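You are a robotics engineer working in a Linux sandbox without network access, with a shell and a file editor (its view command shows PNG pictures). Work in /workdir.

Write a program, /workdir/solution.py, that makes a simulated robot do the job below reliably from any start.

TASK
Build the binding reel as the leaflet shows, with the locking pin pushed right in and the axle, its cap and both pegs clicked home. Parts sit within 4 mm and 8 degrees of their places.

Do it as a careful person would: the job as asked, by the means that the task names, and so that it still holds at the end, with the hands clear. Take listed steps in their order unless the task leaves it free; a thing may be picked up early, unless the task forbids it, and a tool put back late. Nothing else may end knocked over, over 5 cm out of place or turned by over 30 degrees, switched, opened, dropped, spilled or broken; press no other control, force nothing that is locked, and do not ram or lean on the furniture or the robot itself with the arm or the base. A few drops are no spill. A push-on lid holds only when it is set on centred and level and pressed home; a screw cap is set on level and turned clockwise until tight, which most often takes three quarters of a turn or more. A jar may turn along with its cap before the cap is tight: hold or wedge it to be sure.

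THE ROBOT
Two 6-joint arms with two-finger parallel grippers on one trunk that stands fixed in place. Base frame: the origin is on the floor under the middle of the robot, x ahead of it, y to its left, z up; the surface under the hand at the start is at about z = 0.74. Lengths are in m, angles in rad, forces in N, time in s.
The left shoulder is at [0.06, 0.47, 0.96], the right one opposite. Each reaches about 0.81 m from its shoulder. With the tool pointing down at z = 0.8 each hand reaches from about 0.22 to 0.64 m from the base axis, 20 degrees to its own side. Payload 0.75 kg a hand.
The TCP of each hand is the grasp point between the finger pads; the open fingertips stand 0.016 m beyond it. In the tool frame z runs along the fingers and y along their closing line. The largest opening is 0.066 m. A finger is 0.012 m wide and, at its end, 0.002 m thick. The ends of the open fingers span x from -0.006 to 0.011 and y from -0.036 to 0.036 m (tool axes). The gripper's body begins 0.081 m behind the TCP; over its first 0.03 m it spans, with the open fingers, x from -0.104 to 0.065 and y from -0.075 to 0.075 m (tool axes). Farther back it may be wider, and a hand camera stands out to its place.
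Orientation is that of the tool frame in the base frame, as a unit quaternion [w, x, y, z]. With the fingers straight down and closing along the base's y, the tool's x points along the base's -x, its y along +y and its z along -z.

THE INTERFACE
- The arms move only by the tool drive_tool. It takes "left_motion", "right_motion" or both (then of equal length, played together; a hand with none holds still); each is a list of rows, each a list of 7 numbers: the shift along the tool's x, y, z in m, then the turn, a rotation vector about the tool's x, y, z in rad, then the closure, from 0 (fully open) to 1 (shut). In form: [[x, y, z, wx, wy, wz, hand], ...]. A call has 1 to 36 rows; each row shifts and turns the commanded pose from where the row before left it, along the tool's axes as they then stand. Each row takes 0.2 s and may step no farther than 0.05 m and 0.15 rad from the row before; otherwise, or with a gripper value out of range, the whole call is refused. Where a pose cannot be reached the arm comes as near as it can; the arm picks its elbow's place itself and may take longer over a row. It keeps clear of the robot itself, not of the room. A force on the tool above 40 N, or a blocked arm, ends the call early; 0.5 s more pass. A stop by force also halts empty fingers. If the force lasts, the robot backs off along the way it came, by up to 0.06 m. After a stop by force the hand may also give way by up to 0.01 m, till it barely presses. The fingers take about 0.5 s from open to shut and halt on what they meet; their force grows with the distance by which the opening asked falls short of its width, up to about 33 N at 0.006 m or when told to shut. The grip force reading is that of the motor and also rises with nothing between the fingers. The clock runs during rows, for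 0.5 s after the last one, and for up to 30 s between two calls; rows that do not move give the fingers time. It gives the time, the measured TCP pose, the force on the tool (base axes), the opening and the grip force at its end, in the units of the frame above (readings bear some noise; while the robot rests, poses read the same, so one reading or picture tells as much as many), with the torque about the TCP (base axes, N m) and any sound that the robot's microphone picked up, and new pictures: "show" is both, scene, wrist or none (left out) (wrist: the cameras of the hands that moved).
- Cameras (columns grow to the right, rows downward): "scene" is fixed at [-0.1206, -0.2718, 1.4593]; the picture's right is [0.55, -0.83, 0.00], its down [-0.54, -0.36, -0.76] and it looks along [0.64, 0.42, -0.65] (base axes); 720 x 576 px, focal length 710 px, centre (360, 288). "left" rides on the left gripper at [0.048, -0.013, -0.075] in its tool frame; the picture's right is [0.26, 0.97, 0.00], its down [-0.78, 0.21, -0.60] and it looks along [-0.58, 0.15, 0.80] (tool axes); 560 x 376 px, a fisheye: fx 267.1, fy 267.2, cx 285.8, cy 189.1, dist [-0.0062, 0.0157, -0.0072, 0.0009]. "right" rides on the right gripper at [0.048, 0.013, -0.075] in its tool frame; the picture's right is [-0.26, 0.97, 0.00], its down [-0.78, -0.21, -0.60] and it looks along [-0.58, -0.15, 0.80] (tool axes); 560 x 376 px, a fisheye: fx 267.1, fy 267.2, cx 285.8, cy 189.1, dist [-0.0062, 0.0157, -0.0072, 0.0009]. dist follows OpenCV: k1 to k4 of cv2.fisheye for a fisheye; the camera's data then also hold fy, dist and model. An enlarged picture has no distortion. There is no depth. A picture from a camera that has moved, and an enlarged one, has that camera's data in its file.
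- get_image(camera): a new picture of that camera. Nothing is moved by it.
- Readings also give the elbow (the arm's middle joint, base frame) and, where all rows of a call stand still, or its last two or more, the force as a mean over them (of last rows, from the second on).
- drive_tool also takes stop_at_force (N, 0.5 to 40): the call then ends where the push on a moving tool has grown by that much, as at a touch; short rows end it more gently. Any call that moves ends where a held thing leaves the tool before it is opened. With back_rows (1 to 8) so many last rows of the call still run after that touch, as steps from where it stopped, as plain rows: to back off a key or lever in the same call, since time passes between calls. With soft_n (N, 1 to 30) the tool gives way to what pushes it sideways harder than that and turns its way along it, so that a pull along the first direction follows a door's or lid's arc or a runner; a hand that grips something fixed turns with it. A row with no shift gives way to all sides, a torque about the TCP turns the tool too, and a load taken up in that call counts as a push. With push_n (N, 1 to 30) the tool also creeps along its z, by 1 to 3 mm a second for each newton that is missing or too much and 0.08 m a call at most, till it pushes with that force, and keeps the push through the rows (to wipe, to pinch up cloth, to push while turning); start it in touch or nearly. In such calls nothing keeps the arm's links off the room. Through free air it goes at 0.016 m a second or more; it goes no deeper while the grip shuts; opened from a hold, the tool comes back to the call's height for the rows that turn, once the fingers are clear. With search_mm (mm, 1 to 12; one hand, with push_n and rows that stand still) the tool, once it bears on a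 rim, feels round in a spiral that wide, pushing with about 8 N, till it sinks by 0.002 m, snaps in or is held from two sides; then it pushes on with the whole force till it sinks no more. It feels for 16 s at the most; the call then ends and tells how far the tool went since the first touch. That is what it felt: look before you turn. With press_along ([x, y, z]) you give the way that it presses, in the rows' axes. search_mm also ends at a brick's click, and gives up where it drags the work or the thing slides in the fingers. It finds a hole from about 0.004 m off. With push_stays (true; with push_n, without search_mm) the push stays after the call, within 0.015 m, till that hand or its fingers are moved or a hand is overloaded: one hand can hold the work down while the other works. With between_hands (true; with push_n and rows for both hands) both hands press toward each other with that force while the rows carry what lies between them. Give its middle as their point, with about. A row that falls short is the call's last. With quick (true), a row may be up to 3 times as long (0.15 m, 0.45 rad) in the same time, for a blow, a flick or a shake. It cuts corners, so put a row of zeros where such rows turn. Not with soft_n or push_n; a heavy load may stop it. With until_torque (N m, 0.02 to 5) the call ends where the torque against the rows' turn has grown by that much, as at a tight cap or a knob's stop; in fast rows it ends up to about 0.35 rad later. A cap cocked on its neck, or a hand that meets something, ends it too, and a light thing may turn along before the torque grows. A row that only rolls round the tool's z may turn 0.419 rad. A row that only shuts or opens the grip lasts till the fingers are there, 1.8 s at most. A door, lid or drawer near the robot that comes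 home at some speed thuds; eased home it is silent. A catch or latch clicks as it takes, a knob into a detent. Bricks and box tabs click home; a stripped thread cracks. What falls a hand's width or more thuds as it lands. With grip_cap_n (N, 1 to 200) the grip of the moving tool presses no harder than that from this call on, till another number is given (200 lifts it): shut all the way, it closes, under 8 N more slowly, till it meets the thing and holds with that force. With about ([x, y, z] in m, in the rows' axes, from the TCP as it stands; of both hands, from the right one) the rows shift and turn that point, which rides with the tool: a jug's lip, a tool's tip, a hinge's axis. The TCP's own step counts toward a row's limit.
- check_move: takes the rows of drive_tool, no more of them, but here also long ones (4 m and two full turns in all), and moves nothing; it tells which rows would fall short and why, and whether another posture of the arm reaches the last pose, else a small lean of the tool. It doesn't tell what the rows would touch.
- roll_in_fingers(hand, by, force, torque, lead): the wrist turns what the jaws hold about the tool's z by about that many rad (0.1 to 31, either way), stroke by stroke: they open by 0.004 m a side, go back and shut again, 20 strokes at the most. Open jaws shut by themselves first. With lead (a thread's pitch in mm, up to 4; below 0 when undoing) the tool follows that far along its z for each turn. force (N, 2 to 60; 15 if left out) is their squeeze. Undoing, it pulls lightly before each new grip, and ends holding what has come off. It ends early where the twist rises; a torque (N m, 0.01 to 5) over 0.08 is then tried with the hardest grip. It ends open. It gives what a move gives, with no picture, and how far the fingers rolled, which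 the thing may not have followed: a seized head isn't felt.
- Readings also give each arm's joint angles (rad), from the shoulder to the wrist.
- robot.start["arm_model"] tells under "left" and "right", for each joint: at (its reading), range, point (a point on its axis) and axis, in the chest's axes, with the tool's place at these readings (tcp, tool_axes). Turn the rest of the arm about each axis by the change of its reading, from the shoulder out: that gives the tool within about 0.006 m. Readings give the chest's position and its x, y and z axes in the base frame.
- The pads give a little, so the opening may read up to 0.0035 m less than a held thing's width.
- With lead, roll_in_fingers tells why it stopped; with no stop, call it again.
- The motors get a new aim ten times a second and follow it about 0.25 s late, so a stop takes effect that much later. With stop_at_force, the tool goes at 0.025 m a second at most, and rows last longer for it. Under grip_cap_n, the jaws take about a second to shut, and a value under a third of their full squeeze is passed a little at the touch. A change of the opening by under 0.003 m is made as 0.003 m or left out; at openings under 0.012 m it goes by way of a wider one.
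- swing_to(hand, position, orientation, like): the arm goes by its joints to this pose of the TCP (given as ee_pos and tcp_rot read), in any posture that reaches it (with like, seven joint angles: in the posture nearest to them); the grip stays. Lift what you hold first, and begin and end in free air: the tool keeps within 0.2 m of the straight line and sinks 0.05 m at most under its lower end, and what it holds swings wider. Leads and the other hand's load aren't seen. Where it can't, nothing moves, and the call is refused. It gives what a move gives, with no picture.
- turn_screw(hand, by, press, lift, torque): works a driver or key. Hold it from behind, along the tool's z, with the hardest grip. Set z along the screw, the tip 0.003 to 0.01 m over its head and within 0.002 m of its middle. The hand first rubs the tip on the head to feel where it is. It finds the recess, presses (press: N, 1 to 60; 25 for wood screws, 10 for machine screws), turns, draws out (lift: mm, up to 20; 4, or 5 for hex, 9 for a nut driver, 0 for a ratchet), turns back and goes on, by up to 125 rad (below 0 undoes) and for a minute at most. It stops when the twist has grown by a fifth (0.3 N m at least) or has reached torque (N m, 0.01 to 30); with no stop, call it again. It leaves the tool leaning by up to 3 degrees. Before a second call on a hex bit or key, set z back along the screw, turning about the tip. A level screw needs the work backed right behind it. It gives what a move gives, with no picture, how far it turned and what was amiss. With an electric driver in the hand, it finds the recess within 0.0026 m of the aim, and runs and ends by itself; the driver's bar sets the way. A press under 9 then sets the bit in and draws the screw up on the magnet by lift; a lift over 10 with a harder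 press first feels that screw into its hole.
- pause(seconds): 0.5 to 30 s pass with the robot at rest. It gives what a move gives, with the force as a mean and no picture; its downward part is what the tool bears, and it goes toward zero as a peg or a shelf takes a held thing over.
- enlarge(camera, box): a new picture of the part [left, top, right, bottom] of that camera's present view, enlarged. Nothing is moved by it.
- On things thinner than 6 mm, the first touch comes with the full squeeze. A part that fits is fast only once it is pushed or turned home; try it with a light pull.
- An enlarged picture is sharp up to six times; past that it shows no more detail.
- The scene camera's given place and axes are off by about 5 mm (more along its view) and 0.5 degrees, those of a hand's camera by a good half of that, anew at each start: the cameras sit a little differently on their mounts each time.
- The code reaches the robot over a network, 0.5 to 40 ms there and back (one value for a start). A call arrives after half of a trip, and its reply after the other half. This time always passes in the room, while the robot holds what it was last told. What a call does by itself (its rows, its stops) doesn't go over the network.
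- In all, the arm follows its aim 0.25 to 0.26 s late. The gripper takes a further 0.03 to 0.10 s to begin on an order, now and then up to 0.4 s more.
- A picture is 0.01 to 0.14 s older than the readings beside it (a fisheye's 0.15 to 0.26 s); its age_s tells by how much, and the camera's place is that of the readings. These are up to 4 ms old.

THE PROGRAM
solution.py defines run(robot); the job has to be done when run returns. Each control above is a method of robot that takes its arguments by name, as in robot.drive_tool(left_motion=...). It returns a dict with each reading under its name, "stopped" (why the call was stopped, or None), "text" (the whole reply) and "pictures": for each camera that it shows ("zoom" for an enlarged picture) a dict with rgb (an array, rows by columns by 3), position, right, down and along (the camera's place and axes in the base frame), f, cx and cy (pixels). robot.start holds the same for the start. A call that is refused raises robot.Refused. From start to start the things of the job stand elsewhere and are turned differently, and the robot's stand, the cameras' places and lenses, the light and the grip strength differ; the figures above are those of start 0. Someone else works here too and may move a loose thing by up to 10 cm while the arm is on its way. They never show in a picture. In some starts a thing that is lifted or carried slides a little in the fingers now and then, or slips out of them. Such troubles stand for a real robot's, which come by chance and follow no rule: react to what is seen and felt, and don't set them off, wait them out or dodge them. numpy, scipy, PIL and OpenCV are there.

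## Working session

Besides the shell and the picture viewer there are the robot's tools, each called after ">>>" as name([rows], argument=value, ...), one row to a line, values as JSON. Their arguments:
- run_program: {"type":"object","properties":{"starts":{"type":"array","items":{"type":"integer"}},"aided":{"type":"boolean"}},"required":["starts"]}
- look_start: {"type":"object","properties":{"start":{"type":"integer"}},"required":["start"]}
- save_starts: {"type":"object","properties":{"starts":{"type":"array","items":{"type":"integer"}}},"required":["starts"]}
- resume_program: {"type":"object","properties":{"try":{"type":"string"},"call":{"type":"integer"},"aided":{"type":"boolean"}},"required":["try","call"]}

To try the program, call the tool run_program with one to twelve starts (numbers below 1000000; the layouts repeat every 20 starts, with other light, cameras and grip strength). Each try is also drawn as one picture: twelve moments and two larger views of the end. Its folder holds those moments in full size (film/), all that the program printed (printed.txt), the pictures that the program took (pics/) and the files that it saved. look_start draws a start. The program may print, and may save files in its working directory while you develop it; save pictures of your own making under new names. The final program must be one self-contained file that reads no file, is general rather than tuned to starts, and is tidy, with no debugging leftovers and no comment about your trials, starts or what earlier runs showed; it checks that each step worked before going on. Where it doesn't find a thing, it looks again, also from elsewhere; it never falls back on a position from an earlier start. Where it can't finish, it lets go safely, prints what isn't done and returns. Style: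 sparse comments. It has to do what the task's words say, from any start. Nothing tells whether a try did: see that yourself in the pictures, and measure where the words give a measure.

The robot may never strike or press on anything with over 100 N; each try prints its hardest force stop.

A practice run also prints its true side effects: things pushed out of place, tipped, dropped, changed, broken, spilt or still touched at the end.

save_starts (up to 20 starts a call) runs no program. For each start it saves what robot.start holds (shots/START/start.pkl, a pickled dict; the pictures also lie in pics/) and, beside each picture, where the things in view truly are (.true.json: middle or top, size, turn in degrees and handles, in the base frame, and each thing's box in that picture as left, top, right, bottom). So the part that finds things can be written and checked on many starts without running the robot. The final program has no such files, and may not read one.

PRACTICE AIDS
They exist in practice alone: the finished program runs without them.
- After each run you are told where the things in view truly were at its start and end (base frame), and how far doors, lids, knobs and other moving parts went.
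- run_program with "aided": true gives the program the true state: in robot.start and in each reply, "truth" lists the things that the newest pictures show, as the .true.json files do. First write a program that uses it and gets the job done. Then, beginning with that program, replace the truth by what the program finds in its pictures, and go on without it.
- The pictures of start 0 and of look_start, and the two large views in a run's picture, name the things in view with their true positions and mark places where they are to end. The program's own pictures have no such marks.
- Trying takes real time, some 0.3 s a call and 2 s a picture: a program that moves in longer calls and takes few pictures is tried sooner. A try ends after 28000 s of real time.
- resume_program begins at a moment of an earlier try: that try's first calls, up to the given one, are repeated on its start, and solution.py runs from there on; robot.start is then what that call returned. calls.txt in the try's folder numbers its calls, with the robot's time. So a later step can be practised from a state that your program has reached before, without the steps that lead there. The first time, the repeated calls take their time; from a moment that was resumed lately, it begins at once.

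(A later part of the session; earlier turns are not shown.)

```bash
cd /workdir; cat src/job.py
```

```text
NOWHERE = pose((0.39, 0.2, -1))
LOOKOUTS = [np.array([x, y, TABLE]) for x in (0.36, 0.54) for y in np.arange(-0.25, 0.7, 0.22)]


def distance(A, B):
    return np.linalg.norm(apart(A, B) * (1, 1, 1, 0.12, 0.12, 0.12))


class Job:
    def __init__(self, robot):
        self.robot, self.world = robot, World(robot.start)
        self.eyes = Eyes(robot, self.world)
        self.arms = {hand: Arm(robot, self.world, hand) for hand in SIDE}
        self.width, self.worker, self.found, self.passes = {}, "left", None, 0
        for name in (*SUPPORTS, *PARTS):
            self.world.put(name, None, NOWHERE, doubt(1, 1))
        for name, part in PARTS.items():
            if part.cradle is not None:
                self.world.put(name, part.tray, part.cradle,
                               carried(doubt((1.5, 1.5, 0.5), (1, 1, 4)), pose(R=part.cradle[:3, :3].T)))

    def holds(self, hand):
        return any(self.world.parent[name] == hand for name in PARTS)

    def rest_joints(self, hand):
        return self.world.joints_for(hand, aim((0.3, 0.47 * SIDE[hand] - 0.05, 1.04), -Z, Y))

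    def route(self, hand, path):
        arm = self.arms[hand]
        arm.haven = None
        arm.follow(path)
        arm.haven = arm.pose

    def travel(self, hand, q, alone=False):
        """Move through free air; if there is no direct way, the other arm makes room and this one goes by its rest."""
        for mover in (None, hand) if alone else (None, OTHER[hand], hand):
            path = mover and Room(self.world, mover).route(self.rest_joints(mover))
            if path:
                self.route(mover, path)
            free = Room(self.world, hand, skip=SHAPES).clearance(q, 0.04, -0.02) > 0.02 or mover or alone
            path = free and Room(self.world, hand).route(q)
            if path:
                return self.route(hand, path)
        raise Trouble(f"no free way for the {hand} arm")

    def go(self, hand, T):
        self.travel(hand, self.arms[hand].joints(T))

    def park(self, hand):
        if np.abs(self.arms[hand].q - self.rest_joints(hand)).max() > 0.1:
            self.travel(hand, self.rest_joints(hand))

    def spot(self, name):
        return at(self.world.pose(name), SHAPES[name].middle), SHAPES[name].radius * 1.1 + 0.008

    def vantage(self, target, distance, shapes=(), way=-Z, hands=SIDE):
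        """Bring a camera, if it can be that of a free hand, to look at a point about that way; gives the hand."""
        for hand in sorted(hands, key=lambda hand: (self.holds(hand), SIDE[hand] * (0.06 - target[1]))):
            if np.linalg.norm(self.arms[OTHER[hand]].pose[:2, 3] - target[:2]) < 0.3:
                self.park(OTHER[hand])
            if not self.holds(hand) and self.arms[hand].gap < 0.05:
                self.arms[hand].grip(OPENING)
            path = plan_view(self.world, hand, target, distance, shapes, lambda sight: max(sight @ way, 0.05) ** 2)
            if path:
                self.route(hand, path)
                return hand

    def make_sure(self, name):
        """Find a thing once more from close by."""
        for way in (-Z, unit(X - Z)):
            middle, radius = self.spot(name)
            hand = self.vantage(middle, 0.32 if name in SUPPORTS else 0.17, [name], way)
            if hand:
                self.eyes.look(hand, [other for other in SUPPORTS if other != name and self.world.pose(other)[2, 3] > 0])
                if self.eyes.confirm(hand, name, middle, radius):
                    return True
        return False

    def search(self, name, near):
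        """Look for a thing with the scene camera, then with the hands' cameras, first near a point and then all over."""
        print("SEARCH", name, near)
        for hand in SIDE:
            self.park(hand)
        world, near, old, tried = self.world, np.r_[near[:2], TABLE], self.world.pose(name), []
        targets = [near] + sorted(LOOKOUTS, key=lambda target: np.linalg.norm(target - near))
        views = [(near, unit(way)) for way in (Y - Z, -Y - Z, X - Z)]
        for view in [None, (near, -Z), *[(target, -Z) for target in targets[1:3]], *views, *[(t, -Z) for t in targets[3:]]]:
            camera = self.vantage(view[0], 0.3, way=view[1]) if view else "scene"
            sightings = self.eyes.sightings(camera, name, *field_for(world, name)) if camera else []
            for T in [world.pose(camera + " camera") @ seen.pose for seen in sightings[:1 if view is None else 2]]:
                if all(np.linalg.norm(at(T, SHAPES[name].middle) - other) > 0.02 for other in tried):
                    tried.append(at(T, SHAPES[name].middle))
                    self.eyes.suppose(name, T)
                    if self.make_sure(name):
                        self.found = name
                        return
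                    world.put(name, None, old, doubt(1, 1))
        raise Trouble(f"the {name} is nowhere to be seen")

    def survey(self):
        """Find the trays, the base and the bar. Seeing them from several sides also measures the arms' errors."""
        for hand in SIDE:
            self.arms[hand].grip(OPENING)
            self.eyes.calibrate(hand)
        for name, y in (("green tray", -0.1), ("red tray", 0.5), ("base", 0.2)):
            self.search(name, (0.45, y))
        self.eyes.look("scene", SUPPORTS)
        for hand in ("right", "left"):
            if self.vantage(self.spot("base")[0], 0.32, ["base"], unit(-SIDE[hand] * Y - 0.7 * Z), [hand]):
                self.eyes.look(hand, SUPPORTS)
        self.search("bar", self.spot("red tray")[0])
        self.park("left")
        self.eyes.look("scene", SUPPORTS)

    def slide_base(self):
        """Push the base round with the fingertips, to where both hands can work on it."""
        world = self.world
        for _ in range(30):
            goal, B = base_station(world), world.pose("base")
            rooms = {hand: Room(world, hand) for hand in SIDE}
            print("base off", apart(B, goal)[[0, 1, 5]] * MM[[0, 1, 5]], round(station_rating(rooms, B), 2), round(station_rating(rooms, goal), 2))
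            if (distance(B, goal) < 0.035 and self.askew() < 0.25
                    and station_rating(rooms, B) > min(station_rating(rooms, goal) - 0.12, 0.7)):
                return
            plan = plan_shove(world, goal, [hand for hand in SIDE if not self.holds(hand)])
            if not plan:
                break
            try:
                self.shove(*plan)
            except Trouble as trouble:
                self.recover(trouble)
                self.search("base", self.spot("base")[0])
        if self.askew() > 0.45:
            raise Trouble("the base won't go where both hands reach it")

    def askew(self):
        return abs(wrap(yaw_of(self.world.pose("base")) - 3.02))

    def shove(self, shove, hand, poses):
        world, arm, B = self.world, self.arms[hand], self.world.pose("base")
        self.park(OTHER[hand])
        arm.grip(0)
        self.go(hand, raised(poses[0], 0.05))
        world.loosen("base", doubt((1, 1, 0), (0, 0, 0.5)))
        if not self.eyes.look(arm.hand, ["base"]) and not self.eyes.look("scene", ["base"]):
            raise Trouble("the base isn't where it was")
        poses = [level(world.pose("base")) @ inv(level(B)) @ T for T in poses]
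        place, yaw = planar(world.pose("base"))
        arm.line(poses[0])
        arm.line(poses[1], 0.3)
        drag = BASE_DRAG / np.hypot(1, (np.conj(shove.point) * shove.force).imag / BASE_RADIUS)
        aims = []
        for T, t in zip(poses[1:], np.linspace(0, 1, 5)):
            force = spatial(drag * shove.force * np.exp(1j * shoved(place, yaw, shove, t)[1]), -1.5)
            q = arm.joints(T)
            aims.append(q + SAG + SLACK * np.clip((arm.joints(poses[-1]) - arm.q) / 0.01, -1, 1) + arm.give(force, TIP))
        arm.drive(aims, pace=0.3)
        print("  shove", arm.hand, np.round(shove, 3), poses[0][:3, 2], "end", apart(arm.pose @ pose(TIP), poses[-1] @ pose(TIP))[:3] * 1000, self.robot.last[arm.hand + "_contact_force"])
        place, yaw = shoved(place, yaw, shove)
        world.put("base", None, flat(place.real, place.imag, TABLE, yaw), doubt((7, 7, 0.3), (0.1, 0.1, 4)))
        arm.line(pose(-0.01 * unit(force)) @ arm.pose)
        arm.leave(raised(arm.pose, 0.06))
        if "base" not in self.eyes.look(arm.hand, ["base", *OWNER]) and not self.eyes.look("scene", ["base"]):
            raise Trouble("the base didn't slide as expected")
        print("  miss", step_of(flat(place.real, place.imag, TABLE, yaw), world.pose("base"))[[0, 1, 5]] * MM[[0, 1, 5]], "of", np.degrees(wrap(yaw - yaw_of(B))).round())

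    def look_at(self, camera, name, spot=None):
        """Look at a part together with what carries or takes it; gives the names of those that were seen."""
        host = PARTS[name].host
        names = ([PARTS[host].host] if host != "base" else []) + [host, name]
        return self.eyes.look(camera, names, [spot or self.spot(name)])

    def gripping(self, hand):
        return abs(self.world.gap[hand] - self.width[hand]) < 0.0035

    def check_grip(self, hand, name):
        if not self.gripping(hand):
            raise Trouble(f"the {name} isn't in the fingers")

    def fetch(self, name):
        """Take a part from where it lies, or out of the other hand."""
        world, giver = self.world, self.world.parent[name]
        if giver in SIDE:
            score, choice = Choices(world, name).hand_over()
            if not choice:
                raise Trouble(f"the {name} can't be passed from hand to hand")
            self.go(giver, choice[0])
            hand, (grasp, width, slack) = OTHER[giver], choice[1]
        else:
            score, choice = Choices(world, name).pick(world.pose(name))
            if not choice:
                raise Trouble(f"the {name} lies where the fingers can't take it")
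            hand, (grasp, width, slack) = choice
            self.park(OTHER[hand])
        print("fetch", name, "from", giver, hand, round(score, 2), (world.pose(name) @ grasp)[:3, 2])
        arm, self.width[hand] = self.arms[hand], width - 0.001
        arm.grip(width + (min(slack, 0.014) if giver in SIDE else slack))
        self.go(hand, world.pose(name) @ grasp @ along(-standoff(name, grasp)))
        if giver in SIDE:
            world.shake(name)
            self.eyes.look(giver, [name], [self.spot(name)])
        seen = self.eyes.look(hand, [giver] * (giver in SUPPORTS) + [name], [self.spot(name)])
        if name not in seen and self.found != name and giver not in SIDE:
            return self.search(name, self.spot(name)[0])
        if giver not in SIDE and Choices(world, name).access(hand, [choice[1]], world.pose(name))[0] < -0.02:
            print("  replan")
            return
        self.found, T = None, world.pose(name) @ grasp
        if slack == SNUG:
            arm.line(T @ along(-0.008), 0.3)
            print("  trim", arm.trim(T @ along(-0.0055), TIP, 0.0007) * 1000)
            arm.press([(T @ along(-0.002), 0 * Z), (T, 3 * T[:3, 2])], TIP)
        else:
            arm.line(T @ along(-0.004), 0.3)
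            print("  trim", arm.trim(T, TIP, 0.001, tries=6) * 1000)
        arm.grip(0)
        print("  gap", arm.gap, "off", step_of(T, arm.pose) * MM)
        if not self.gripping(hand):
            arm.grip(max(arm.gap, width) + min(slack, 0.014))
            world.loosen(name, 9 * world.play(name))
            raise Trouble(f"the fingers missed the {name}")
        world.attach(name, hand)
        tips = grasp @ pose(TIP)
        world.loosen(name, carried(doubt((1.5, 3, 1.5), (4, 3, 4)), tips))
        centred = np.linalg.inv(carried(doubt((50, 0.4, 50), (1.5, 50, 1.5)), tips))
        world.observe(hand, name, Fit(inv(grasp), centred, np.zeros(6), 1, 1, 0))
        if giver in SIDE:
            arm.haven = None
            self.arms[giver].grip(self.width[giver] + 0.008)
            self.arms[giver].leave(self.arms[giver].pose @ along(-0.06))
        else:
            arm.leave(raised(arm.pose, 0.05))
        self.check_grip(hand, name)
        self.eyes.look(hand, [name], [self.spot(name)])
        print("  in hand", step_of(inv(grasp), world.local[name]) * MM)

    def hold_down(self, hand, target):
        """Press the base on the table with shut fingertips, so that it stands a push from the side."""
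        arm = self.arms[hand]
        score, T = plan_hold_down(self.world, hand, target)
        if T is not None: print("hold down", score, at(inv(self.world.pose("base")) @ T, TIP), T[:3, 2])
        if score <= 0:
            raise Trouble("no room to hold the base down")
        arm.grip(0)
        self.travel(hand, arm.joints(raised(T, 0.03)), alone=True)
        arm.line(raised(T, 0.003), 0.3)
        for force in (4, 9, 13, 17, 21):
            r = arm.press([(raised(T, -0.002), -Z * force)], TIP)
            if r[hand + "_contact_force"][2] > 19:
                break
        print("  holding", r[hand + "_contact_force"], apart(arm.pose, T) * MM)
        return arm

    def assume(self, name, proud):
        """Take it that a part is on the line to its seat, that far out."""
        part = PARTS[name]
        self.world.put(name, part.host, place_on_host(name, part.place) @ along(proud), doubt((0.4, 0.4, 2), (1, 1, 0.5)))
        self.world.shake("base", part.host, *["post"] * (part.host == "axle"))
        for other in WHEELS:
            if self.world.parent[other] == part.host and other != name and self.proud(other) > proud + 0.001:
                self.world.local[other] = place_on_host(other, PARTS[other].place) @ along(proud)

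    def proud(self, name):
        """How far a part stands out from its seat."""
        return (inv(place_on_host(name, PARTS[name].place)) @ self.world.local[name])[2, 3]

    def review(self, name):
        """See where on its line a part is that has been let go of; tells whether it is there at all."""
        if [camera for camera in (self.worker, "scene") if name in self.look_at(camera, name)]:
            return True
        believed, (middle, radius) = self.proud(name), self.spot(name)
        for way in (-Y - Z, X - Z, Y - Z):
            hand = self.vantage(middle, 0.17, [name], unit(way))
            if hand and name in self.look_at(hand, name):
                return True
            pics = hand and self.eyes.shoot(hand, [(middle, radius + PARTS[name].stroke / 2)])
            for proud in np.arange(0, PARTS[name].stroke, 0.008) if hand else ():
                self.assume(name, proud)
                if self.eyes.measure(hand, pics, name):
                    return True
            self.assume(name, believed)
        return False

    def lose(self, name):
        near = self.spot(name)[0]
        self.world.put(name, None, NOWHERE, doubt(1, 1))
        self.search(name, near)

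    def recover(self, trouble=None):
        """Take both hands back to free air."""
        if trouble:
            print(f"Trying again: {trouble}.")
        for arm in self.arms.values():
            try:
                arm.relax()
                if arm.haven is not None:
                    arm.leave(arm.haven)
            except Trouble:
                arm.haven = None

    def next_step(self, name, count, pushes):
        """Do what a part needs next; tells whether it is home."""
        world, part, parent = self.world, PARTS[name], self.world.parent[name]
        if parent in SIDE and not self.gripping(parent):
            self.lose(name)
        elif parent in SIDE:
            score, place = plan_place(world, parent, name, Grasp(inv(world.local[name]), world.gap[parent]))
            print("place", name, round(score, 2), (world.pose("base") @ place @ inv(world.local[name]))[:3, 2])
            if score > 0:
                Fitting(self, parent, name, place).run(count)
            else:
                self.passes += 1
                if self.passes > 4:
                    raise Trouble(f"neither hand can bring the {name} to its place")
                self.fetch(name)
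        elif world.pose(name)[2, 3] < 0:
            self.lose(name)
        elif parent != part.host:
            self.fetch(name)
        elif not self.review(name):
            self.lose(name)
        else:
            proud = self.proud(name)
            print("  proud", proud * 1000, step_of(place_on_host(name, part.place), world.local[name]) * MM, world.clicks > count)
            if name in CLICKS:
                home = world.clicks > count or (len(pushes) > 2 and proud < 0.001)
            else:
                home = proud < (0.03 if name == "roll" else 0.0015 + 0.0005 * len(pushes))
            if home:
                return True
            pushes.append(proud)
            Push(self, name).run(count)

    def mount(self, name):
        count, pushes, troubles, self.passes = self.world.clicks, [], [], 0
        for _ in range(24):
            try:
                if self.next_step(name, count, pushes):
                    return
            except Trouble as trouble:
                troubles.append(str(trouble))
                if troubles.count(str(trouble)) > 2:
                    raise
                self.recover(trouble)
        raise Trouble(f"the {name} won't go home")

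    def put_down(self, hand, name):
        arm = self.arms[hand]
        score, T = plan_put_down(self.world, hand, name)
        if score > 0:
            self.go(hand, raised(T, 0.05))
            arm.line(T, 0.2)
            arm.grip(arm.gap + 0.012)
            self.world.attach(name, None)
            arm.leave(raised(arm.pose, 0.06))

    def finish(self):
        """Lay down what is still held and take the hands out of the way."""
        for hand in SIDE:
            try:
                for name in PARTS:
                    if self.world.parent[name] == hand:
                        self.put_down(hand, name)
                self.park(hand)
            except Trouble as trouble:
                print(f"The {hand} hand stays where it is: {trouble}.")


def run(robot):
    job, undone = Job(robot), list(PARTS)
    try:
        job.survey()
        job.slide_base()
        while undone:
            job.mount(undone[0])
            undone.pop(0)
    except (Trouble, robot.Refused) as trouble:
        print(f"Giving up: {trouble}. Not in place: {', '.join(undone)}.")
        job.recover()
    job.finish()
```

```bash
cd /workdir; cat src/plan.py
```

```text
ROBOT = "left", "right", "left arm", "right arm"
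STAND = [Shape().block((0, 0.176), span(y, 0.15), (0.7, 0.856), BLACK) for y in (-0.6, -0.3, 0, 0.3, 0.6)] \
    + [Shape().rod((0.8, 0.98), 0.1, BLACK, centre=shoulder(hand)[:2]) for hand in SIDE]


def leaflet_foot(world):
    """The leaflet stands behind the trays; nothing is to go beyond this x."""
    return np.mean([world.pose(name)[0, 3] for name in OWNER]) + 0.18


class Room:
    """How freely one hand, with what it holds, can be placed among the other things."""

    def __init__(self, world, hand, gap=None, skip=(), load=None):
        self.world, self.hand = world, hand
        bodies = world.bodies()
        held = [name for name in bodies if world.parent.get(name) == hand]
        gap = world.gap[hand] if gap is None else gap
        self.points = np.vstack([hand_shape(2 * round(gap * 500)).skin] + ([] if load is None else [load])
                                + [at(world.local[name], SHAPES[name].skin) for name in held if name not in skip])
        self.things = [(shape, inv(T), at(T, shape.middle)) for name, (shape, T) in bodies.items()
                       if name not in (hand, hand + " arm", *held, *skip)]
        self.things += [(shape, np.eye(4), shape.middle) for shape in STAND]
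        self.leaflet = leaflet_foot(world)

    def clearance(self, q, far=0.03, behind=np.inf):
        T, joints, _ = chain(self.hand, q + self.world.offsets[self.hand])
        points = at(T @ self.world.local[self.hand], self.points[self.points[:, 2] < behind])
        forearm = np.linspace(joints[2], joints[3], 8)
        before = np.maximum(self.leaflet + 0.4 * (points[:, 2] - TABLE) - points[:, 0], points[:, 2] - 1.02)
        least = min(far, points[:, 2].min() - TABLE, np.maximum(before, np.abs(points[:, 1] - 0.2) - 0.3).min())
        for shape, back, middle in self.things:
            near = points[((points - middle) ** 2).sum(1) < (shape.radius + least) ** 2]
            if len(near) and least > -0.002:
                least = min(least, shape.clearance(at(back, near), least).min())
            if np.linalg.norm(forearm - middle, axis=1).min() < shape.radius + 0.08:
                least = min(least, shape.clearance(at(back, forearm), 0.08).min() - 0.045)
        return least

    def ease(self, T):
        """From 0 at the arm's limits to 1 well within them; None out of reach."""
        q = self.world.joints_for(self.hand, T, 0.004)
        if q is None:
            return None, -1.0
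        true = q + self.world.offsets[self.hand]
        stretch = UPPER + FORE - np.linalg.norm(chain(self.hand, true)[1][3] - shoulder(self.hand))
        return q, min(stretch / 0.06, (true - LOW).min() / 0.5, (HIGH - true).min() / 0.5, 1.0)

    def rate(self, poses, wanted=0.012):
        """How good a run of poses is: above 0 if all are within reach and touch nothing."""
        joints, ease = zip(*map(self.ease, poses))
        if min(ease) < 0:
            return -1.0
        free = min(self.clearance(q, wanted) for q in joints) / wanted
        return np.sqrt(min(ease) * free) if free > 0 else free / 10

    def route(self, goal):
        """Joint angles that lead to the goal, in an arc round what stands in the way; None if there is no way."""
        start, t, rng = self.world.q[self.hand], np.linspace(0, 1, 21)[1:, None], np.random.default_rng(0)
        wanted = np.minimum(np.minimum(self.clearance(start) * 0.7 + t * 0.1,
                                       self.clearance(goal) * 0.7 + (1 - t) * 0.1), 0.025)[:, 0]
        up, order = -np.eye(6)[1], rng.permutation(len(t) - 1)
        arcs = [(lift * up, lift * up, late) for lift, late in ((0, 0), (0.15, 0), (0.3, 0), (0.3, 0.2), (0.5, 0.2))]
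        arcs += [(*(rng.uniform(0, 0.7, (2, 1)) * up + rng.normal(size=(2, 6)) * wide), rng.uniform(0, 0.6))
                 for wide in np.linspace(0.05, 0.5, 150)]
        for leave, arrive, late in arcs:
            path = (start + np.clip((t - 0.5) * (1 + late) + 0.5, 0, 1) * (goal - start)
                    + np.abs(np.sin(np.pi * t)) ** 0.8 * (leave + t * (arrive - leave)))
            true = path[:-1] + self.world.offsets[self.hand]
            if (true > LOW).all() and (true < HIGH).all() and all(self.clearance(path[i]) >= wanted[i] for i in order):
                return list(path)
        return None


# The hand's pose on a part, the width held, and how much wider the fingers open to take it.
Grasp = namedtuple("Grasp", "pose width slack", defaults=[0.018])
SNUG = 0.01


def grasps(point, straight, toward, closing, tilts, depth, width, slack=0.018):
    """Grasps that pinch `point` that deep behind the fingertips, at each tilt and either way round."""
    return [Grasp(aim(point, np.cos(t) * straight + np.sin(t) * toward, k * closing) @ pose(Z * depth - TIP), width, slack)
            for t in np.radians(tilts) for k in (1, -1)]


def across(height, tilts, depth, width, side=X, closing=Y):
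    """Spare grasps from one side at a height of the part, leaning toward its foot or, below 0, toward its head."""
    return grasps((0, 0, height), side, -Z, closing, tilts, depth, width, 0.012)


def by_bore(radius, half):
    """Grasps for a wheel that lies flat, with the corner of one fingertip in its bore and the other on its rim."""
    return [Grasp(aim((-radius / 2 - 0.002, 0, face * (half - 0.0038)), -face * Z, k * X)
                  @ pose(R=rot(Y * 0.45)) @ pose(0.0042 * X - TIP), radius - 0.006, SNUG)
            for face in (1, -1) for k in (1, -1)]


ANY_SPIN = np.radians(np.arange(-180, 180, 10))
# In the part's frame: how it is best taken, how else if it lies awkwardly, and how it may be turned about its z.
Hold = namedtuple("Hold", "grasps spare spins")
PEG_HOLD = Hold(grasps((0, 0, 0.033), -Z, X, Y, (25, 40), 0.006, 0.014),
                across(0.035, (38, 0), 0.003, 0.014) + across(0.018, (0, -30, -60), 0.003, 0.014), ANY_SPIN)
HOLDS = {
    "post": Hold(grasps((0, 0, 0.07), -Z, Y, X, (15, 25, 35), 0.01, 0.024),
                 [grasp for side, closing, width in ((Y, X, 0.024), (X, Y, 0.04)) for k in (1, -1)
                  for grasp in across(0.085, (65, 40, 0), 0.005, width, k * side, closing)
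                  + across(0.035, (0, -35), 0.005, width, k * side, closing)], [0]),
    "pin": Hold(grasps((0, 0, 0.042), X, -Z, Y, (28, 35), 0.004, 0.008),
                across(0.045, (15,), 0.003, 0.008) + across(0.076, (0, 30), 0.004, 0.018)
                + across(0.022, (0, -30), 0.0025, 0.008), ANY_SPIN),
    "axle": Hold(grasps((0, 0, 0.064), X, -Z, Y, (0, 15, 30), 0.008, 0.01),
                 across(0.06, (0, 20), 0.0035, 0.01) + across(0.09, (0, 30), 0.003, 0.01)
                 + across(0.032, (0, -30), 0.0035, 0.01), ANY_SPIN),
    "spacer": Hold(grasps((0, 0, 0), X, -Z, Y, (0, 20, 40), 0.003, 0.026),
                   across(0.002, (0, 55, 90), 0.003, 0.026) + across(-0.002, (-40,), 0.003, 0.026), ANY_SPIN),
    "plain disc": Hold(grasps((-0.033, 0, 0), X, Y, Z, (0,), 0, 0.008), by_bore(0.055, 0.004), ANY_SPIN),
    "roll": Hold(grasps((-0.025, 0, 0), X, Y, Z, (0,), 0, 0.032), by_bore(0.0377, 0.016), ANY_SPIN),
    "crank disc": Hold(grasps((-0.041, 0, 0), X, Y, Z, (0,), 0, 0.008), by_bore(0.055, 0.004), ANY_SPIN),
    "cap": Hold(grasps((0, 0, 0.01), X, -Z, Y, (0, 20, 40), 0.003, 0.027),
                across(0.012, (0, 55, 90), 0.003, 0.027) + across(0.006, (-30, -60, -90), 0.003, 0.027), ANY_SPIN),
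    "first peg": PEG_HOLD,
    "second peg": PEG_HOLD,
    "bar": Hold(grasps((-0.028, 0, 0.007), -Z, X, Y, (25, 33, 40), 0.003, 0.022),
                grasps((-0.028, 0, 0.007), -Z, X, Y, (0,), 0.003, 0.022, 0.012)
                + grasps((-0.024, 0.003, 0.006), -Y, X, Z, (0, 35), 0.004, 0.012, 0.012)
                + grasps((-0.024, -0.003, 0.006), Y, X, Z, (0, 35), 0.004, 0.012, 0.012), [0, np.pi]),
}
OWNER = {"red tray": "left", "green tray": "right"}
# How far short of their seats the fingers must let go of parts, and how far from the axle wheels are pushed.
SHORT = {"pin": 0.035, "roll": 0.02}
WHEELS = {"spacer": 0.011, "plain disc": 0.014, "roll": 0.019, "crank disc": 0.014}


def best(options):
    """The (score, choice) pair with the highest score."""
    return max(options, key=lambda pair: pair[0])


def standoff(name, grasp):
    """How far back from a grasp the fingertips are well clear of the part."""
    return max(TIP[2] - at(inv(grasp), SHAPES[name].corners)[:, 2].min() + 0.025, 0.045)


def plan_place(world, hand, name, grasp):
    """The best turn of a part about its axis for putting it in with this grasp: (score, place on the base)."""
    part, room = PARTS[name], Room(world, hand, grasp.width + 0.008, skip=(name, *ROBOT))
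    if name in WHEELS and name != "spacer" and abs(grasp.pose[2, 1]) < 0.5:
        return 0, None
    places = [part.place @ spun(spin) for spin in HOLDS[name].spins]
    return best((room.rate([world.pose("base") @ place @ along(d) @ grasp.pose
                            for d in (SHORT.get(name, 0), part.stroke + 0.02)], 0.02), place) for place in places)


def compatible(held, taken):
    """Whether one hand can take a part with one grasp while the other holds it with another."""
    for out, back, loose, wide in ((0, 0, 0, 0), (0, 0, 0, 12), (0, 0, 7, 0), (0.012, 0, 7, 0), (0, 0.012, 0, 12),
                                   (0.03, 0, 7, 0), (0, 0.03, 0, 12)):
        giver, taker = hand_shape(round(held.width * 1000) + loose), hand_shape(round(taken.width * 1000) + wide)
        T = along(out) @ inv(held.pose) @ taken.pose @ along(-back)
        if giver.clearance(at(T, taker.skin), 0.004).min() < 0.003 or taker.clearance(at(inv(T), giver.skin), 0.004).min() < 0.003:
            return False
    return taken.slack > SNUG


def turned(name, grasp, step=1):
    spins = HOLDS[name].spins
    return [grasp._replace(pose=spun(spin) @ grasp.pose) for spin in spins[::step if len(spins) > 2 else 1]]


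@lru_cache(None)
def passes_to(name, i, j):
    every = HOLDS[name].grasps + HOLDS[name].spare
    return any(compatible(every[i], taken) for taken in turned(name, every[j], 3))


class Choices:
    """The ways to take a part, from where it lies or out of the other hand."""

    def __init__(self, world, name):
        self.world, self.name, self.rated = world, name, {}
        self.grasps = HOLDS[name].grasps + HOLDS[name].spare

    def worth(self, hand, i, passes=2):
        """How well the part goes in from this grasp, if need be after so many passes from hand to hand."""
        if (hand, i, passes) not in self.rated:
            if not passes:
                worth = plan_place(self.world, hand, self.name, self.grasps[i])[0]
            elif (worth := self.worth(hand, i, 0)) < 0.05:
                onward = sorted(((self.worth(OTHER[hand], j, passes - 1), j) for j in range(len(self.grasps))), reverse=True)
                worth = max(worth, next((0.05 * then for then, j in onward if then > 0 and passes_to(self.name, i, j)), 0))
            self.rated[hand, i, passes] = worth
        return self.rated[hand, i, passes]

    def access(self, hand, grasps, T):
        """The best of these grasps, all equally wide, for taking the part at pose T: (score, grasp)."""
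        width, slack, options = grasps[0].width, grasps[0].slack, [(-1, None)]
        shut, wide = (Room(self.world, hand, gap, skip=(self.name, *ROBOT)) for gap in (width, width + slack))
        for grasp in grasps:
            G = raised(T @ grasp.pose, 0.0015)
            if G[2, 2] < -0.35 and shut.rate([G], 0.004) > -0.03:
                score = min(wide.rate([G, G @ along(-0.04)], 0.008), shut.rate([G, raised(G, 0.05)], 0.004))
                options.append((score * (2 - G[2, 2]) / 3, grasp))
        return best(options)

    def pick(self, T):
        """The hand and grasp that suit both taking the part at pose T and putting it in: (score, (hand, grasp))."""
        options = [(0, None)]
        for i, grasp in enumerate(self.grasps):
            if i == len(HOLDS[self.name].grasps) and best(options)[0] > 0.1:
                break
            for hand in SIDE:
                score, taken = self.access(hand, turned(self.name, grasp), T)
                score *= 1.3 if hand == OWNER[PARTS[self.name].tray] else 1
                if score > best(options)[0]:
                    options.append((score * self.worth(hand, i), (hand, taken)))
        return best(options)

    def hand_over(self):
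        """Where the hand that has the part offers it, and the other hand's grasp: (score, (pose, grasp))."""
        world, giver, options = self.world, self.world.parent[self.name], [(0, None)]
        taker, held = OTHER[giver], Grasp(inv(world.local[self.name]), world.gap[giver])
        rooms = {hand: Room(world, hand, skip=(self.name, *ROBOT)) for hand in SIDE}
        offers = [(rooms[giver].rate([T], 0.03), T) for point in ((0.37, 0, 0.92), (0.37, 0.05, 1.0))
                  for _, T in leanings(point, (0.3, -SIDE[giver], -0.6), (0, 0.45, 0.9))]
        for i in sorted(range(len(self.grasps)), key=lambda i: -self.worth(taker, i)):
            for grasp in turned(self.name, self.grasps[i], 3):
                if 0.6 * self.worth(taker, i) > best(options)[0] and compatible(held, grasp):
                    reaches = [(score, T, T @ inv(held.pose) @ grasp.pose) for score, T in offers if score > 0.4]
                    options += [(self.worth(taker, i) * score * rooms[taker].rate([N, N @ along(-0.06)], 0.03), (T, grasp))
                                for score, T, N in reaches if (N[1, 2] - T[1, 2]) * SIDE[giver] > 0.7]
        return best(options)


def leanings(point, way, leans):
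    """Tool poses with the fingertips' foremost edge on a point, leaning from that way by these angles, to all sides."""
    poses = [(lean, aim(point, way, (0.6, 0.8, 0.01)) @ spun(turn) @ pose(R=rot(X * lean)) @ spun(roll))
             for lean in leans for turn in np.linspace(0, 2 * np.pi, 12 if lean else 1, endpoint=False)
             for roll in np.arange(8) * np.pi / 4]
    return [(lean, T @ pose(-TIP - 0.0045 * X * np.clip(4 * T[:3, 0] @ unit(way), -1, 1))) for lean, T in poses]


def in_view(world, hand, T, target):
    """From 0 to 1, how near the middle of the hand's picture the target lies."""
    return np.clip(unit(at(inv(T @ world.local[hand + " camera"]), target))[2] / 0.8, 0, 1)


def plan_push(world, name, seat):
    """The hand, and its pose in the part's frame, for pushing a part to its seat: (score, (hand, pose))."""
    top, options = (SHAPES[name].solids[0].points if name in WHEELS else SHAPES[name].corners)[:, 2].max(), []
    points = [(0, 0, top)] if name not in WHEELS else spatial(WHEELS[name] * 1j ** np.arange(1, 4), top)
    for hand in SIDE:
        room = Room(world, hand, 0, skip=(name, *ROBOT))
        for point in points:
            for lean, G in leanings(point, -Z, (0, 0.3, 0.55, 0.8)):
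                score = room.rate([seat @ along(d) @ G for d in (0, 0.03 + SHORT.get(name, 0))])
                options.append((score * np.cos(lean) ** 2 * (1 - 0.5 * abs(G[2, 1])), (hand, G)))
    return best(options)


def plan_hold_down(world, hand, target):
    """The pose of shut fingertips on the deck that keeps clear of the work at the target: (score, pose)."""
    room, B, options = Room(world, hand, 0, skip=["base"]), world.pose("base"), [(0, None)]
    for x in (0.11, 0.07, 0.03, -0.01, -0.04):
        for y in (0.068, 0.03, -0.025, -0.068):
            for lean, T in leanings(at(B, (x, y, DECK)), -Z, (0, 0.3, 0.55, 0.75)):
                q, ease = room.ease(T)
                score = max(ease, 0) ** 0.3 * np.cos(lean) * (1 + 2 * x) * (3 + in_view(world, hand, T, target))
                if score > best(options)[0] and SHAPES["base"].clearance(at(inv(B) @ raised(T, 0.012), room.points)).min() > 0.008:
                    options.append((score * room.clearance(q, 0.04, -0.015) / 0.04, T))
    return best(options)


def plan_put_down(world, hand, name):
    """The hand's pose that lays what it holds back in its cradle, or else on a free spot: (score, pose)."""
    part, bodies, grasp = PARTS[name], world.bodies(), inv(world.local[name])
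    bare, laden = Room(world, hand, skip=[name]), Room(world, hand)
    spots = [np.array([x, y, 0.002]) for x in np.arange(0.32, 0.58, 0.05) for y in np.arange(-0.2, 0.65, 0.06)]
    options = [(laden, 1, pose(spot + Z * support_height(bodies, spot)) @ T) for spot in spots for T in resting_poses(name)[::8]]
    if part.cradle is not None:
        options += [(bare, 5, raised(world.pose(part.tray) @ part.cradle @ spun(spin), 0.002)) for spin in HOLDS[name].spins]
    return best((worth * room.rate([T @ grasp, raised(T @ grasp, 0.05)], 0.002), T @ grasp) for room, worth, T in options)


def plan_view(world, hand, target, distance, shapes, want=None, keep=0.025):
    """The way to where a hand's camera best sees these things near the target point, or None.

    `want` rates the line of sight.
    """
    room, bodies, mount, options = Room(world, hand), world.bodies(), world.local[hand + " camera"], []
    gaze = rot(Y * 0.2)
    for rise in np.radians([12, 25, 40, 55, 70, 88]):
        for turn in np.linspace(0, 2 * np.pi, int(20 * np.cos(rise)) + 1, endpoint=False):
            sight = rot(Z * turn) @ rot(Y * rise) @ X
            for far in (distance, 1.3 * distance, 1.7 * distance):
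                poses = [aim(target - far * sight, sight, np.cross(Z, sight)) @ spun(roll) @ pose(R=gaze)
                         @ pose(-mount[:3, 3]) for roll in np.arange(-3, 3) * np.pi / 3]
                score, q = best((ease - 0.05 * np.abs(q - world.q[hand]).sum(), q) if ease > 0 else (-9, q)
                                for q, ease in map(room.ease, poses))
                if score > -9:
                    options.append(((want(sight) if want else 1) * distance / far * np.clip(score + 0.8, 0.1, 1), q))
    chosen = 0, None
    for score, q in sorted(options, key=lambda pair: -pair[0]):
        if score <= chosen[0]:
            break
        if room.clearance(q, keep + 0.001) > keep:
            eye = (world.tool(hand, q) @ mount)[:3, 3]
            shown = min(share_in_sight(bodies, name, eye, target, (hand, hand + " arm")) for name in shapes) if shapes else 1
            if score * shown > chosen[0] and (path := room.route(q)):
                chosen = score * shown, path
    return chosen[1]


def share_in_sight(bodies, name, eye, target, skip):
    """How much of a thing's edges near the target the other things leave in sight."""
    shape, T = bodies[name]
    points = at(T, shape.edges(at(inv(T), eye), 0.004)[0])
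    points = points[np.argsort(np.linalg.norm(points - target, axis=1))[:120]]
    depth, free = np.linalg.norm(points - eye, axis=1), np.ones(len(points), bool)
    for other, (shape, T) in bodies.items():
        if other != name and other not in skip:
            free &= shape.first_hit(at(inv(T), eye), unit(points - eye) @ T[:3, :3])[0] > depth - 0.002
    return free.mean()
```

```bash
cd /workdir; cat src/arm.py src/find.py src/eyes.py
```

```text
OPENING = 0.066
# For each joint: N m/rad, and in rad the usual and greatest lag by friction, the lag at rest and the least step.
STIFFNESS = np.array([64, 200, 170, 52, 90, 6.0])
SLACK = np.array([2.5, 13, 5, 3, 4.5, 4]) / 1000
BAND = np.array([4.5, 18, 11, 7, 7, 7]) / 1000
SAG = np.array([0, -8, 0, 0, -4, 0]) / 1000
JUMP = np.array([2.5, 2.5, 2.5, 5, 5, 6]) / 1000


class Trouble(Exception):
    pass


class Arm:
    """Drives one arm by its joints and makes up for their friction and give."""

    def __init__(self, robot, world, hand):
        self.robot, self.world, self.hand = robot, world, hand
        self.aim, self.closure, self.haven = self.q.copy(), 0.0, None

    @property
    def q(self):
        return self.world.q[self.hand]

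    @property
    def pose(self):
        return self.world.pose(self.hand)

    @property
    def gap(self):
        return self.world.gap[self.hand]

    def joints(self, T):
        q = self.world.joints_for(self.hand, T)
        if q is None:
            raise Trouble(f"the {self.hand} hand can't reach that far")
        return q

    def drive(self, aims=(), rest=0, pace=1.0, **options):
        rows, last = [], self.aim
        for goal in aims:
            reach = np.abs(jacobian(self.hand, last)[:3] * (goal - last)).sum() / 0.05 + np.abs(goal - last).sum() / 0.15
            path = [fk(self.hand, q) for q in np.linspace(last, goal, int(3 * reach / pace) + 2)]
            begin = path[0]
            for T, after in zip(path[1:], path[2:] + [None]):
                d = None if after is None else step_of(begin, after) / pace
                if d is None or np.linalg.norm(d[:3]) > 0.045 or np.linalg.norm(d[3:]) > 0.14:
                    rows.append([*map(float, step_of(begin, T)), self.closure])
                    begin = T
            last = goal
        rows += [[0.0] * 6 + [self.closure]] * rest
        self.aim = last.copy()
        for i in range(0, len(rows), 36):
            reply = self.robot.drive_tool(**{self.hand + "_motion": rows[i:i + 36]}, **options)
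            self.world.read(reply)
            if "out of reach" in reply["text"]:
                self.aim = self.q + SAG
                raise Trouble(f"the {self.hand} arm fell short")
            if reply["stopped"]:
                self.aim = self.q.copy()
                break
        return reply

    def follow(self, path, pace=1.0, tries=4):
        """Move through free air along these joint angles."""
        way = np.clip((path[-1] - [self.q, *path][max(len(path) - 4, 0)]) / 0.01, -1, 1)
        lags = [SAG + SLACK * np.clip((b - a) / 0.005, -1, 1) for a, b in zip([self.q, *path], path)]
        gap, reply = self.gap, self.drive(np.add(path, lags), 1, pace)
        if reply["stopped"]:
            # A thing held by its rim may be reported lost while the fingers still have it.
            if tries and "left the tool" in reply["stopped"] and abs(self.gap - gap) < 0.002:
                reached = np.argmin(np.linalg.norm(np.subtract(path, self.q), axis=1))
                return self.follow(path[min(reached + 1, len(path) - 1):], pace, tries - 1)
            raise Trouble(f"the {self.hand} arm was stopped: {reply['stopped']}")
        # The robot's own aim is not told, so the lag that shows corrects what is believed of it.
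        excess = self.aim - self.q - lags[-1]
        self.aim -= np.where(np.abs(way) == 1, excess - np.clip(excess / 2, -0.003, 0.003), 0)

    def line(self, T, pace=0.5):
        start = self.pose
        d = apart(T, start)
        n = int(max(np.linalg.norm(d[:3]) / 0.02, np.linalg.norm(d[3:]) / 0.1)) + 1
        self.follow([self.joints(nudged(start, d * i / n)) for i in range(1, n + 1)], pace)

    def leave(self, T):
        """End a piece of close work at a pose in free air."""
        self.line(T, 0.3)
        self.haven = None

    def trim(self, T, point, within, loose=None, tries=10):
        """Bring a point of the tool to where it is at pose T, moving only joints whose least step helps."""
        if np.linalg.norm(apart(T, self.pose) * (1, 1, 1, 0.1, 0.1, 0.1)) > 0.008:
            self.line(T, 0.3)
        weight = np.diag([1, 1, 1, 0.04, 0.04, 0.04])
        if loose is not None:
            weight[:3, :3] -= 0.7 * np.outer(loose, loose)
        boost = np.zeros(6)
        for _ in range(tries):
            error = weight @ apart(T @ pose(point), self.pose @ pose(point))
            if np.linalg.norm(error) < within:
                break
            J = jacobian(self.hand, self.q + self.world.offsets[self.hand])
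            J[:3] += np.cross(J[3:].T, self.pose[:3, :3] @ point).T
            J = weight @ J
            best = np.inf, None
            for chosen in (np.arange(1, 64)[:, None] >> np.arange(6) & 1) > 0:
                step = np.zeros(6)
                step[chosen] = np.linalg.lstsq(np.vstack([J[:, chosen], 0.01 * np.eye(6)[chosen][:, chosen]]),
                                               np.r_[error, np.zeros(chosen.sum())], None)[0]
                step = np.sign(step) * np.maximum(np.abs(step), JUMP)
                cost = ((error - J @ step) ** 2).sum() + ((J * JUMP * 0.6 * chosen) ** 2).sum()
                best = min(best, (cost, step), key=lambda pair: pair[0])
            step, before = best[1], self.q
            way = np.sign(step)
            resting = self.q + SAG + np.clip(self.aim - self.q - SAG, -0.5 * SLACK, 0.5 * SLACK)
            self.drive([np.where(way, self.q + step + SAG + way * SLACK + boost * (boost * way > 0), resting)], 1)
            self.aim = self.q + SAG + np.clip(self.aim - self.q - SAG, -BAND, BAND)
            boost = np.where(way * (self.q - before) < 0.4 * np.abs(step), boost * (boost * way > 0) + way * 0.002, 0)
            boost = np.clip(boost, SLACK - BAND - 0.002, BAND - SLACK + 0.002)
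        return np.linalg.norm(weight @ apart(T @ pose(point), self.pose @ pose(point)))

    def give(self, force, point=(0, 0, 0), torque=(0, 0, 0)):
        """How far the joints' aims must lead for the tool to exert this force and torque."""
        torque = torque + np.cross(self.pose[:3, :3] @ point, force)
        return jacobian(self.hand, self.q + self.world.offsets[self.hand]).T @ np.r_[force, torque] / STIFFNESS

    def press(self, steps, point, pace=0.15, **options):
        """Go through (pose, force) steps, bearing with that force at a point of the tool."""
        aims, last = [], self.q
        for T, force in steps:
            q = self.joints(T)
            aims.append(q + SAG + SLACK * np.clip((q - last) / 0.003, -1, 1) + self.give(force, point))
            last = q
        return self.drive(aims, 1, pace, **options)

    def relax(self):
        return self.drive([self.q + SAG], 1)

    def grip(self, gap):
        self.closure = float(np.clip(1 - gap / OPENING, 0, 1))
        return self.drive(rest=3)


# The directions, in a thing's own frame, that may point down when it lies loose.
RESTS = {"post": (-Z, X, -X, Y, -Y), "pin": (X - 0.076 * Z,), "axle": (X + 0.036 * Z,), "spacer": (X, -Z),
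         "plain disc": (X, -Z), "roll": (X, -Z), "crank disc": (X, -Z, Z - 0.31 * X), "cap": (X, Z, -Z),
         "first peg": (X, -Z), "second peg": (X, -Z), "bar": (-Z, Y)}
SUPPORTS = "base", "red tray", "green tray"


def field_for(world, name):
    """The middle and half size of the part of the table where a thing may be."""
    if name in SUPPORTS:
        return np.array([0.46, 0.2]), np.array([0.3, 0.66])
    left, right = (world.pose(tray)[:2, 3] for tray in ("red tray", "green tray"))
    return (left + right) / 2 - (0.005, 0), np.array([0.2, (left - right)[1] / 2 + 0.26])


def resting_poses(name):
    """Ways in which a thing can lie on a level support with its middle over the origin."""
    shape, poses = SHAPES[name], []
    for down in RESTS.get(name, [-Z]):
        T = inv(aim(shape.middle, -down, X if abs(down[1]) > 0.5 else Y))
        T = raised(T, -at(T, shape.corners)[:, 2].min())
        alike = shape.tubes and abs(down[2]) == 1 and down[0] == 0 and name != "crank disc"
        poses += [spun(yaw) @ T for yaw in np.linspace(0, 2 * np.pi, 1 if alike else 48, endpoint=False)]
    return poses


def support_height(bodies, point):
    tops = [bodies[name][1][2, 3] + (DECK if name == "base" else TRAY - TABLE) for name in SUPPORTS
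            if name in bodies and (abs(at(inv(bodies[name][1]), point)[:2]) < SHAPES[name].corners[:, :2].max(0)).all()]
    return max(tops, default=TABLE)


def edge_field(image, faint):
    """Edge strengths from 0 to 1 as complex numbers whose angles are twice those of the edges."""
    g = (cv2.Scharr(image, -1, 1, 0) + 1j * cv2.Scharr(image, -1, 0, 1)) / 16
    g = (np.atleast_3d(g) ** 2).sum(2)
    return g / (np.abs(g) + faint ** 2)


def top_view(pic, camera, grid, colours, others, window):
    """The picture laid on a level grid, as planes of evidence for these colours and for edges.

    With a window, colours count only where they stand out from so many cells around.
    """
    eye, local = camera[:3, 3], at(inv(camera), grid)
    pixel = np.linalg.norm(local, axis=2).min() / pic.f[0]
    pic = pic.reduced(max(int(np.linalg.norm(grid[0, 1] - grid[0, 0]) / pixel), 1))
    px = pic.project(local)
    rgb, coarse = pic.sample(pic.rgb, px), grid[::3, ::3]
    rays, hidden = unit(coarse - eye).reshape(-1, 3), False
    for name, (shape, T) in others.items():
        far, colour = shape.first_hit(at(inv(T), eye), rays @ T[:3, :3])
        hidden |= np.isfinite(far) & ((colour == WOOD) | (name not in SUPPORTS))
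    hidden = cv2.resize(hidden.reshape(coarse.shape[:2]).astype(np.float32), grid.shape[1::-1])
    tone, unlike = np.log(rgb + 25), 1
    if window:
        ground = np.log(cv2.medianBlur(np.uint8(np.clip(rgb, 0, 255)), window | 1) + np.float32(25))
        unlike = np.clip(np.linalg.norm(tone - ground, axis=2) / 0.2 - 0.25, 0, 1)
    edges = edge_field(tone, 0.12)
    planes = [looks_like(rgb, colour) * unlike for colour in colours] + [edges.real, edges.imag]
    return np.float32(planes * ((1 - hidden) * pic.shows(px, 1) * (local[..., 2] > 0)))


def stencil(solids, T, eye, centre, cell, half, colours):
    """What the planes of a top view would show round `centre` with these (colour, corners) at pose T."""
    paint = np.zeros((2 * half + 1,) * 2, np.uint8)
    for colour, corners in sorted(solids, key=lambda solid: at(T, solid[1])[:, 2].max()):
        rays = at(T, corners) - eye
        spots = (eye + rays * (centre[2] - eye[2]) / rays[:, 2:] - centre)[:, 1::-1] / cell + half
        cv2.fillConvexPoly(paint, cv2.convexHull(np.round(spots * 8).astype(np.int32)), colour + 1, shift=3)
    body = np.float32(paint > 0)
    ring, edges = cv2.dilate(body, np.ones((7, 7))) - body, edge_field(cv2.blur(body, (3, 3)), 0.4)
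    planes = [(inside - ring * inside.sum() / (ring.sum() + 1)) / body.sum()
              for inside in (np.float32(paint == colour + 1) for colour in colours)]
    return np.float32(planes + [part / np.abs(edges).sum() for part in (edges.real, edges.imag)])


def likely_poses(world, camera, pic, name, middle, reach, count=12):
    """Where a thing, with all that it carries, may lie within that reach of a point, by matching its silhouette."""
    shape, view, tile = SHAPES[name], world.pose(camera + " camera"), 56
    others, eye = world.bodies(), view[:3, 3]
    solids = [(solid.colour, at(inv(world.pose(name)) @ others[member][1], solid.points))
              for member in world.family(name) for solid in SHAPES[member].solids]
    others = {other: body for other, body in others.items() if other not in world.family(name)}
    colours = list({colour for colour, _ in solids})
    cell = max(shape.radius / 24, 0.001)
    half, poses, found = int(shape.radius / cell * 1.5) + 8, resting_poses(name), []
    counts, size = np.ceil(np.multiply(reach, 2) / cell / tile).astype(int), tile + 2 * half
    x, y = (m + (np.arange(n * tile + 2 * half) - half - n * tile / 2) * cell for m, n in zip(middle, counts))
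    height = TABLE + (shape.middle[2] if name in SUPPORTS else 0.02)
    grid = np.dstack([*np.meshgrid(x, y, indexing="ij"), np.full((len(x), len(y)), height)])
    planes = top_view(pic, view, grid, colours, others, name in PARTS and int(2.5 * np.median(np.ptp(shape.corners, axis=0)) / cell))
    for i, j in np.ndindex(*counts):
        patch = planes[:, i * tile:i * tile + size, j * tile:j * tile + size]
        if patch[:len(colours)].sum() < 40:
            continue
        centre, spectrum = grid[i * tile + size // 2, j * tile + size // 2], fft.rfft2(patch, (160, 160))
        floor = support_height(others, centre) if name in PARTS else TABLE
        for T in poses:
            lift = floor + at(T, shape.middle)[2] - height
            T = pose(centre + (centre - eye) * lift / (height - eye[2]) - Z * at(T, shape.middle)[2]) @ T
            wanted = fft.rfft2(stencil(solids, T, eye, centre, cell, half, colours), (160, 160))
            _, score, _, spot = cv2.minMaxLoc(fft.irfft2((spectrum * wanted.conj()).sum(0))[:tile, :tile])
            shift = (np.array(spot[::-1]) - tile // 2) * cell * (1 + lift / (height - eye[2]))
            if (abs(at(T, shape.middle)[:2] + shift - middle) < np.add(reach, 0.01)).all():
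                found.append((score, pose(np.r_[shift, 0]) @ T))
    kept = []
    for score, T in sorted(found, key=lambda pair: -pair[0]):
        if len(kept) < count and all(np.linalg.norm(at(T, shape.middle) - at(other, shape.middle)) > shape.radius / 3
                                     or np.linalg.norm(apart(T, other)[3:]) > 0.45 for _, other in kept):
            kept.append((score, T))
    if name in PARTS and PARTS[name].cradle is not None:
        T = world.pose(PARTS[name].tray) @ PARTS[name].cradle
        kept += [(1, T)] * bool((abs(at(T, shape.middle)[:2] - middle) < reach).all())
    return kept


def white_of(rgb):
    """The camera's colour cast, from the pixels that are nearly grey."""
    rgb = np.asarray(rgb, float)[::3, ::3, :3].reshape(-1, 3)
    value = rgb.max(1)
    white = np.median(rgb[(value - rgb.min(1) < 0.2 * value) & (value > 90) & (value < 245)], 0)
    return white / white.mean()


class Eyes:
    """Takes pictures and tells the world's filter where the things in them are."""

    def __init__(self, robot, world):
        self.robot, self.world, self.lens, self.white = robot, world, {}, {}
        for camera, data in robot.start["pictures"].items():
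            self.white[camera] = white_of(data["rgb"])
            pic = self.lens[camera] = Picture(data, self.white[camera])
            if camera in SIDE:
                mount = inv(read_pose(robot.start, camera)) @ pic.pose
                world.put(camera + " camera", camera, mount, doubt((3, 3, 5), 0.35))
            else:
                world.put("scene camera", None, pic.pose, doubt((4, 4, 7), 0.4))

    def shoot(self, camera, spots=()):
        """The whole view, and an enlarged picture of each ball (centre, radius) that is in it."""
        self.world.read(self.robot.pause(seconds=0.5))
        lens, view = self.lens[camera], inv(self.world.pose(camera + " camera"))
        shots = [self.robot.get_image(camera=camera)["pictures"][camera]]
        for centre, radius in spots:
            c = at(view, centre)
            px, half = lens.project(c), max(radius / np.linalg.norm(c) * lens.f[0], 45)
            if c[2] > 0 and lens.shows(px, 10) and half < 190:
                px = np.clip(px, half, np.maximum(lens.size - half, half))
                box = np.clip(np.r_[px - half, px + half], 0, np.tile(lens.size, 2))
                shots.append(self.robot.enlarge(camera=camera, box=[int(b) for b in box])["pictures"]["zoom"])
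        return [Picture(data, self.white[camera]) for data in shots]

    def match(self, camera, pics, name, looser=0):
        view = inv(self.world.pose(camera + " camera"))
        bodies = {other: (shape, view @ T) for other, (shape, T) in self.world.bodies().items()}
        M, cov = self.world.between(camera + " camera", name)
        shape = bodies.pop(name)[0]
        return fit(pics, shape, M, 2 * cov + doubt(0.5, 0.2) + looser, list(bodies.values()))

    def measure(self, camera, pics, name):
        """Refine where a thing is; tells whether it was seen. A poor match is tried again with more leeway."""
        seen, leeway = self.match(camera, pics, name), 0
        if seen is None or seen.support < 40 * seen.share:
            return False
        for wider in (3, 8):
            if seen.share < 0.72 - 0.02 * wider:
                play = wider ** 2 * (self.world.play(name) if name in SHAPES else doubt(1.5, 0.2))
                other = self.match(camera, pics, name, play)
                if other and other.share > max(seen.share + 0.13, 0.6) and other.support > 1.15 * seen.support:
                    seen, leeway = other, play
        loose = name in PARTS and self.world.parent[name] not in (*SIDE, PARTS[name].host)
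        good = seen.share > (0.58 if name == "base" else 0.42) and seen.support > 25 and seen.firm >= 0.25 * loose - 0.01
        if good:
            self.world.loosen(name if name in SHAPES else name + " camera", leeway)
            self.world.observe(camera + " camera", name, seen)
        return good

    def look(self, camera, names, spots=()):
        pics = self.shoot(camera, spots)
        return {name for name in names if self.measure(camera, pics, name)}

    def sightings(self, camera, name, middle, reach, spots=()):
        """Fits, the likeliest first, for a thing that lies loose within that reach of a point."""
        world, pics, options = self.world, self.shoot(camera, spots), []
        view, shape = inv(world.pose(camera + " camera")), SHAPES[name]
        others = {other: (shape, view @ T) for other, (shape, T) in world.bodies().items()}
        load = {member: inv(others[name][1]) @ others.pop(member)[1] for member in world.family(name)[::-1]}
        for score, T in likely_poses(world, camera, pics[0], name, middle, reach):
            around = [*others.values(), *[(SHAPES[member], view @ T @ load[member]) for member in load if member != name]]
            leeway = doubt((8, 8, 10), 3) if name in SUPPORTS else carried(doubt(4, 7), pose(shape.middle))
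            seen = fit(pics, shape, view @ T, leeway, around)
            if seen and seen.share > 0.5 and seen.support > 20 and score > 0.5:
                merit = seen.share / 2 if name in SUPPORTS else (seen.firm + 0.05) * coloured(pics[-1], shape, seen.pose, around)
                options.append((score * seen.share ** 2 * merit, seen))
        return [seen for rating, seen in sorted(options, key=lambda pair: -pair[0]) if rating > 0.05]

    def suppose(self, name, T):
        """Take it that a loose thing is near that pose."""
        if name in SUPPORTS:
            self.world.put(name, None, level(T), doubt((30, 30, 0.3), (0.1, 0.1, 10)))
        else:
            self.world.put(name, None, T, carried(doubt((30, 30, 4), 10), pose(SHAPES[name].middle, T[:3, :3].T)))

    def confirm(self, camera, name, middle, radius):
        """Find a loose thing from close by; tells whether it is there beyond doubt."""
        reach = np.full(2, 0.025 + 0.3 * radius)
        for seen in self.sightings(camera, name, middle[:2], reach, [(middle, radius + 0.015)])[:1]:
            if seen.share > 0.6 if name in SUPPORTS else seen.firm > (0.55 if name == "bar" else 0.3):
                T = self.world.pose(camera + " camera") @ seen.pose
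                self.suppose(name, T)
                self.world.observe(camera + " camera", name, seen)
                return True
        return False

    def calibrate(self, hand):
        """Find how the hand's camera sits from the outlines of its open fingers."""
        return self.look(hand, [hand], [(at(self.world.pose(hand), (0.004, 0, 0)), 0.055)])
```

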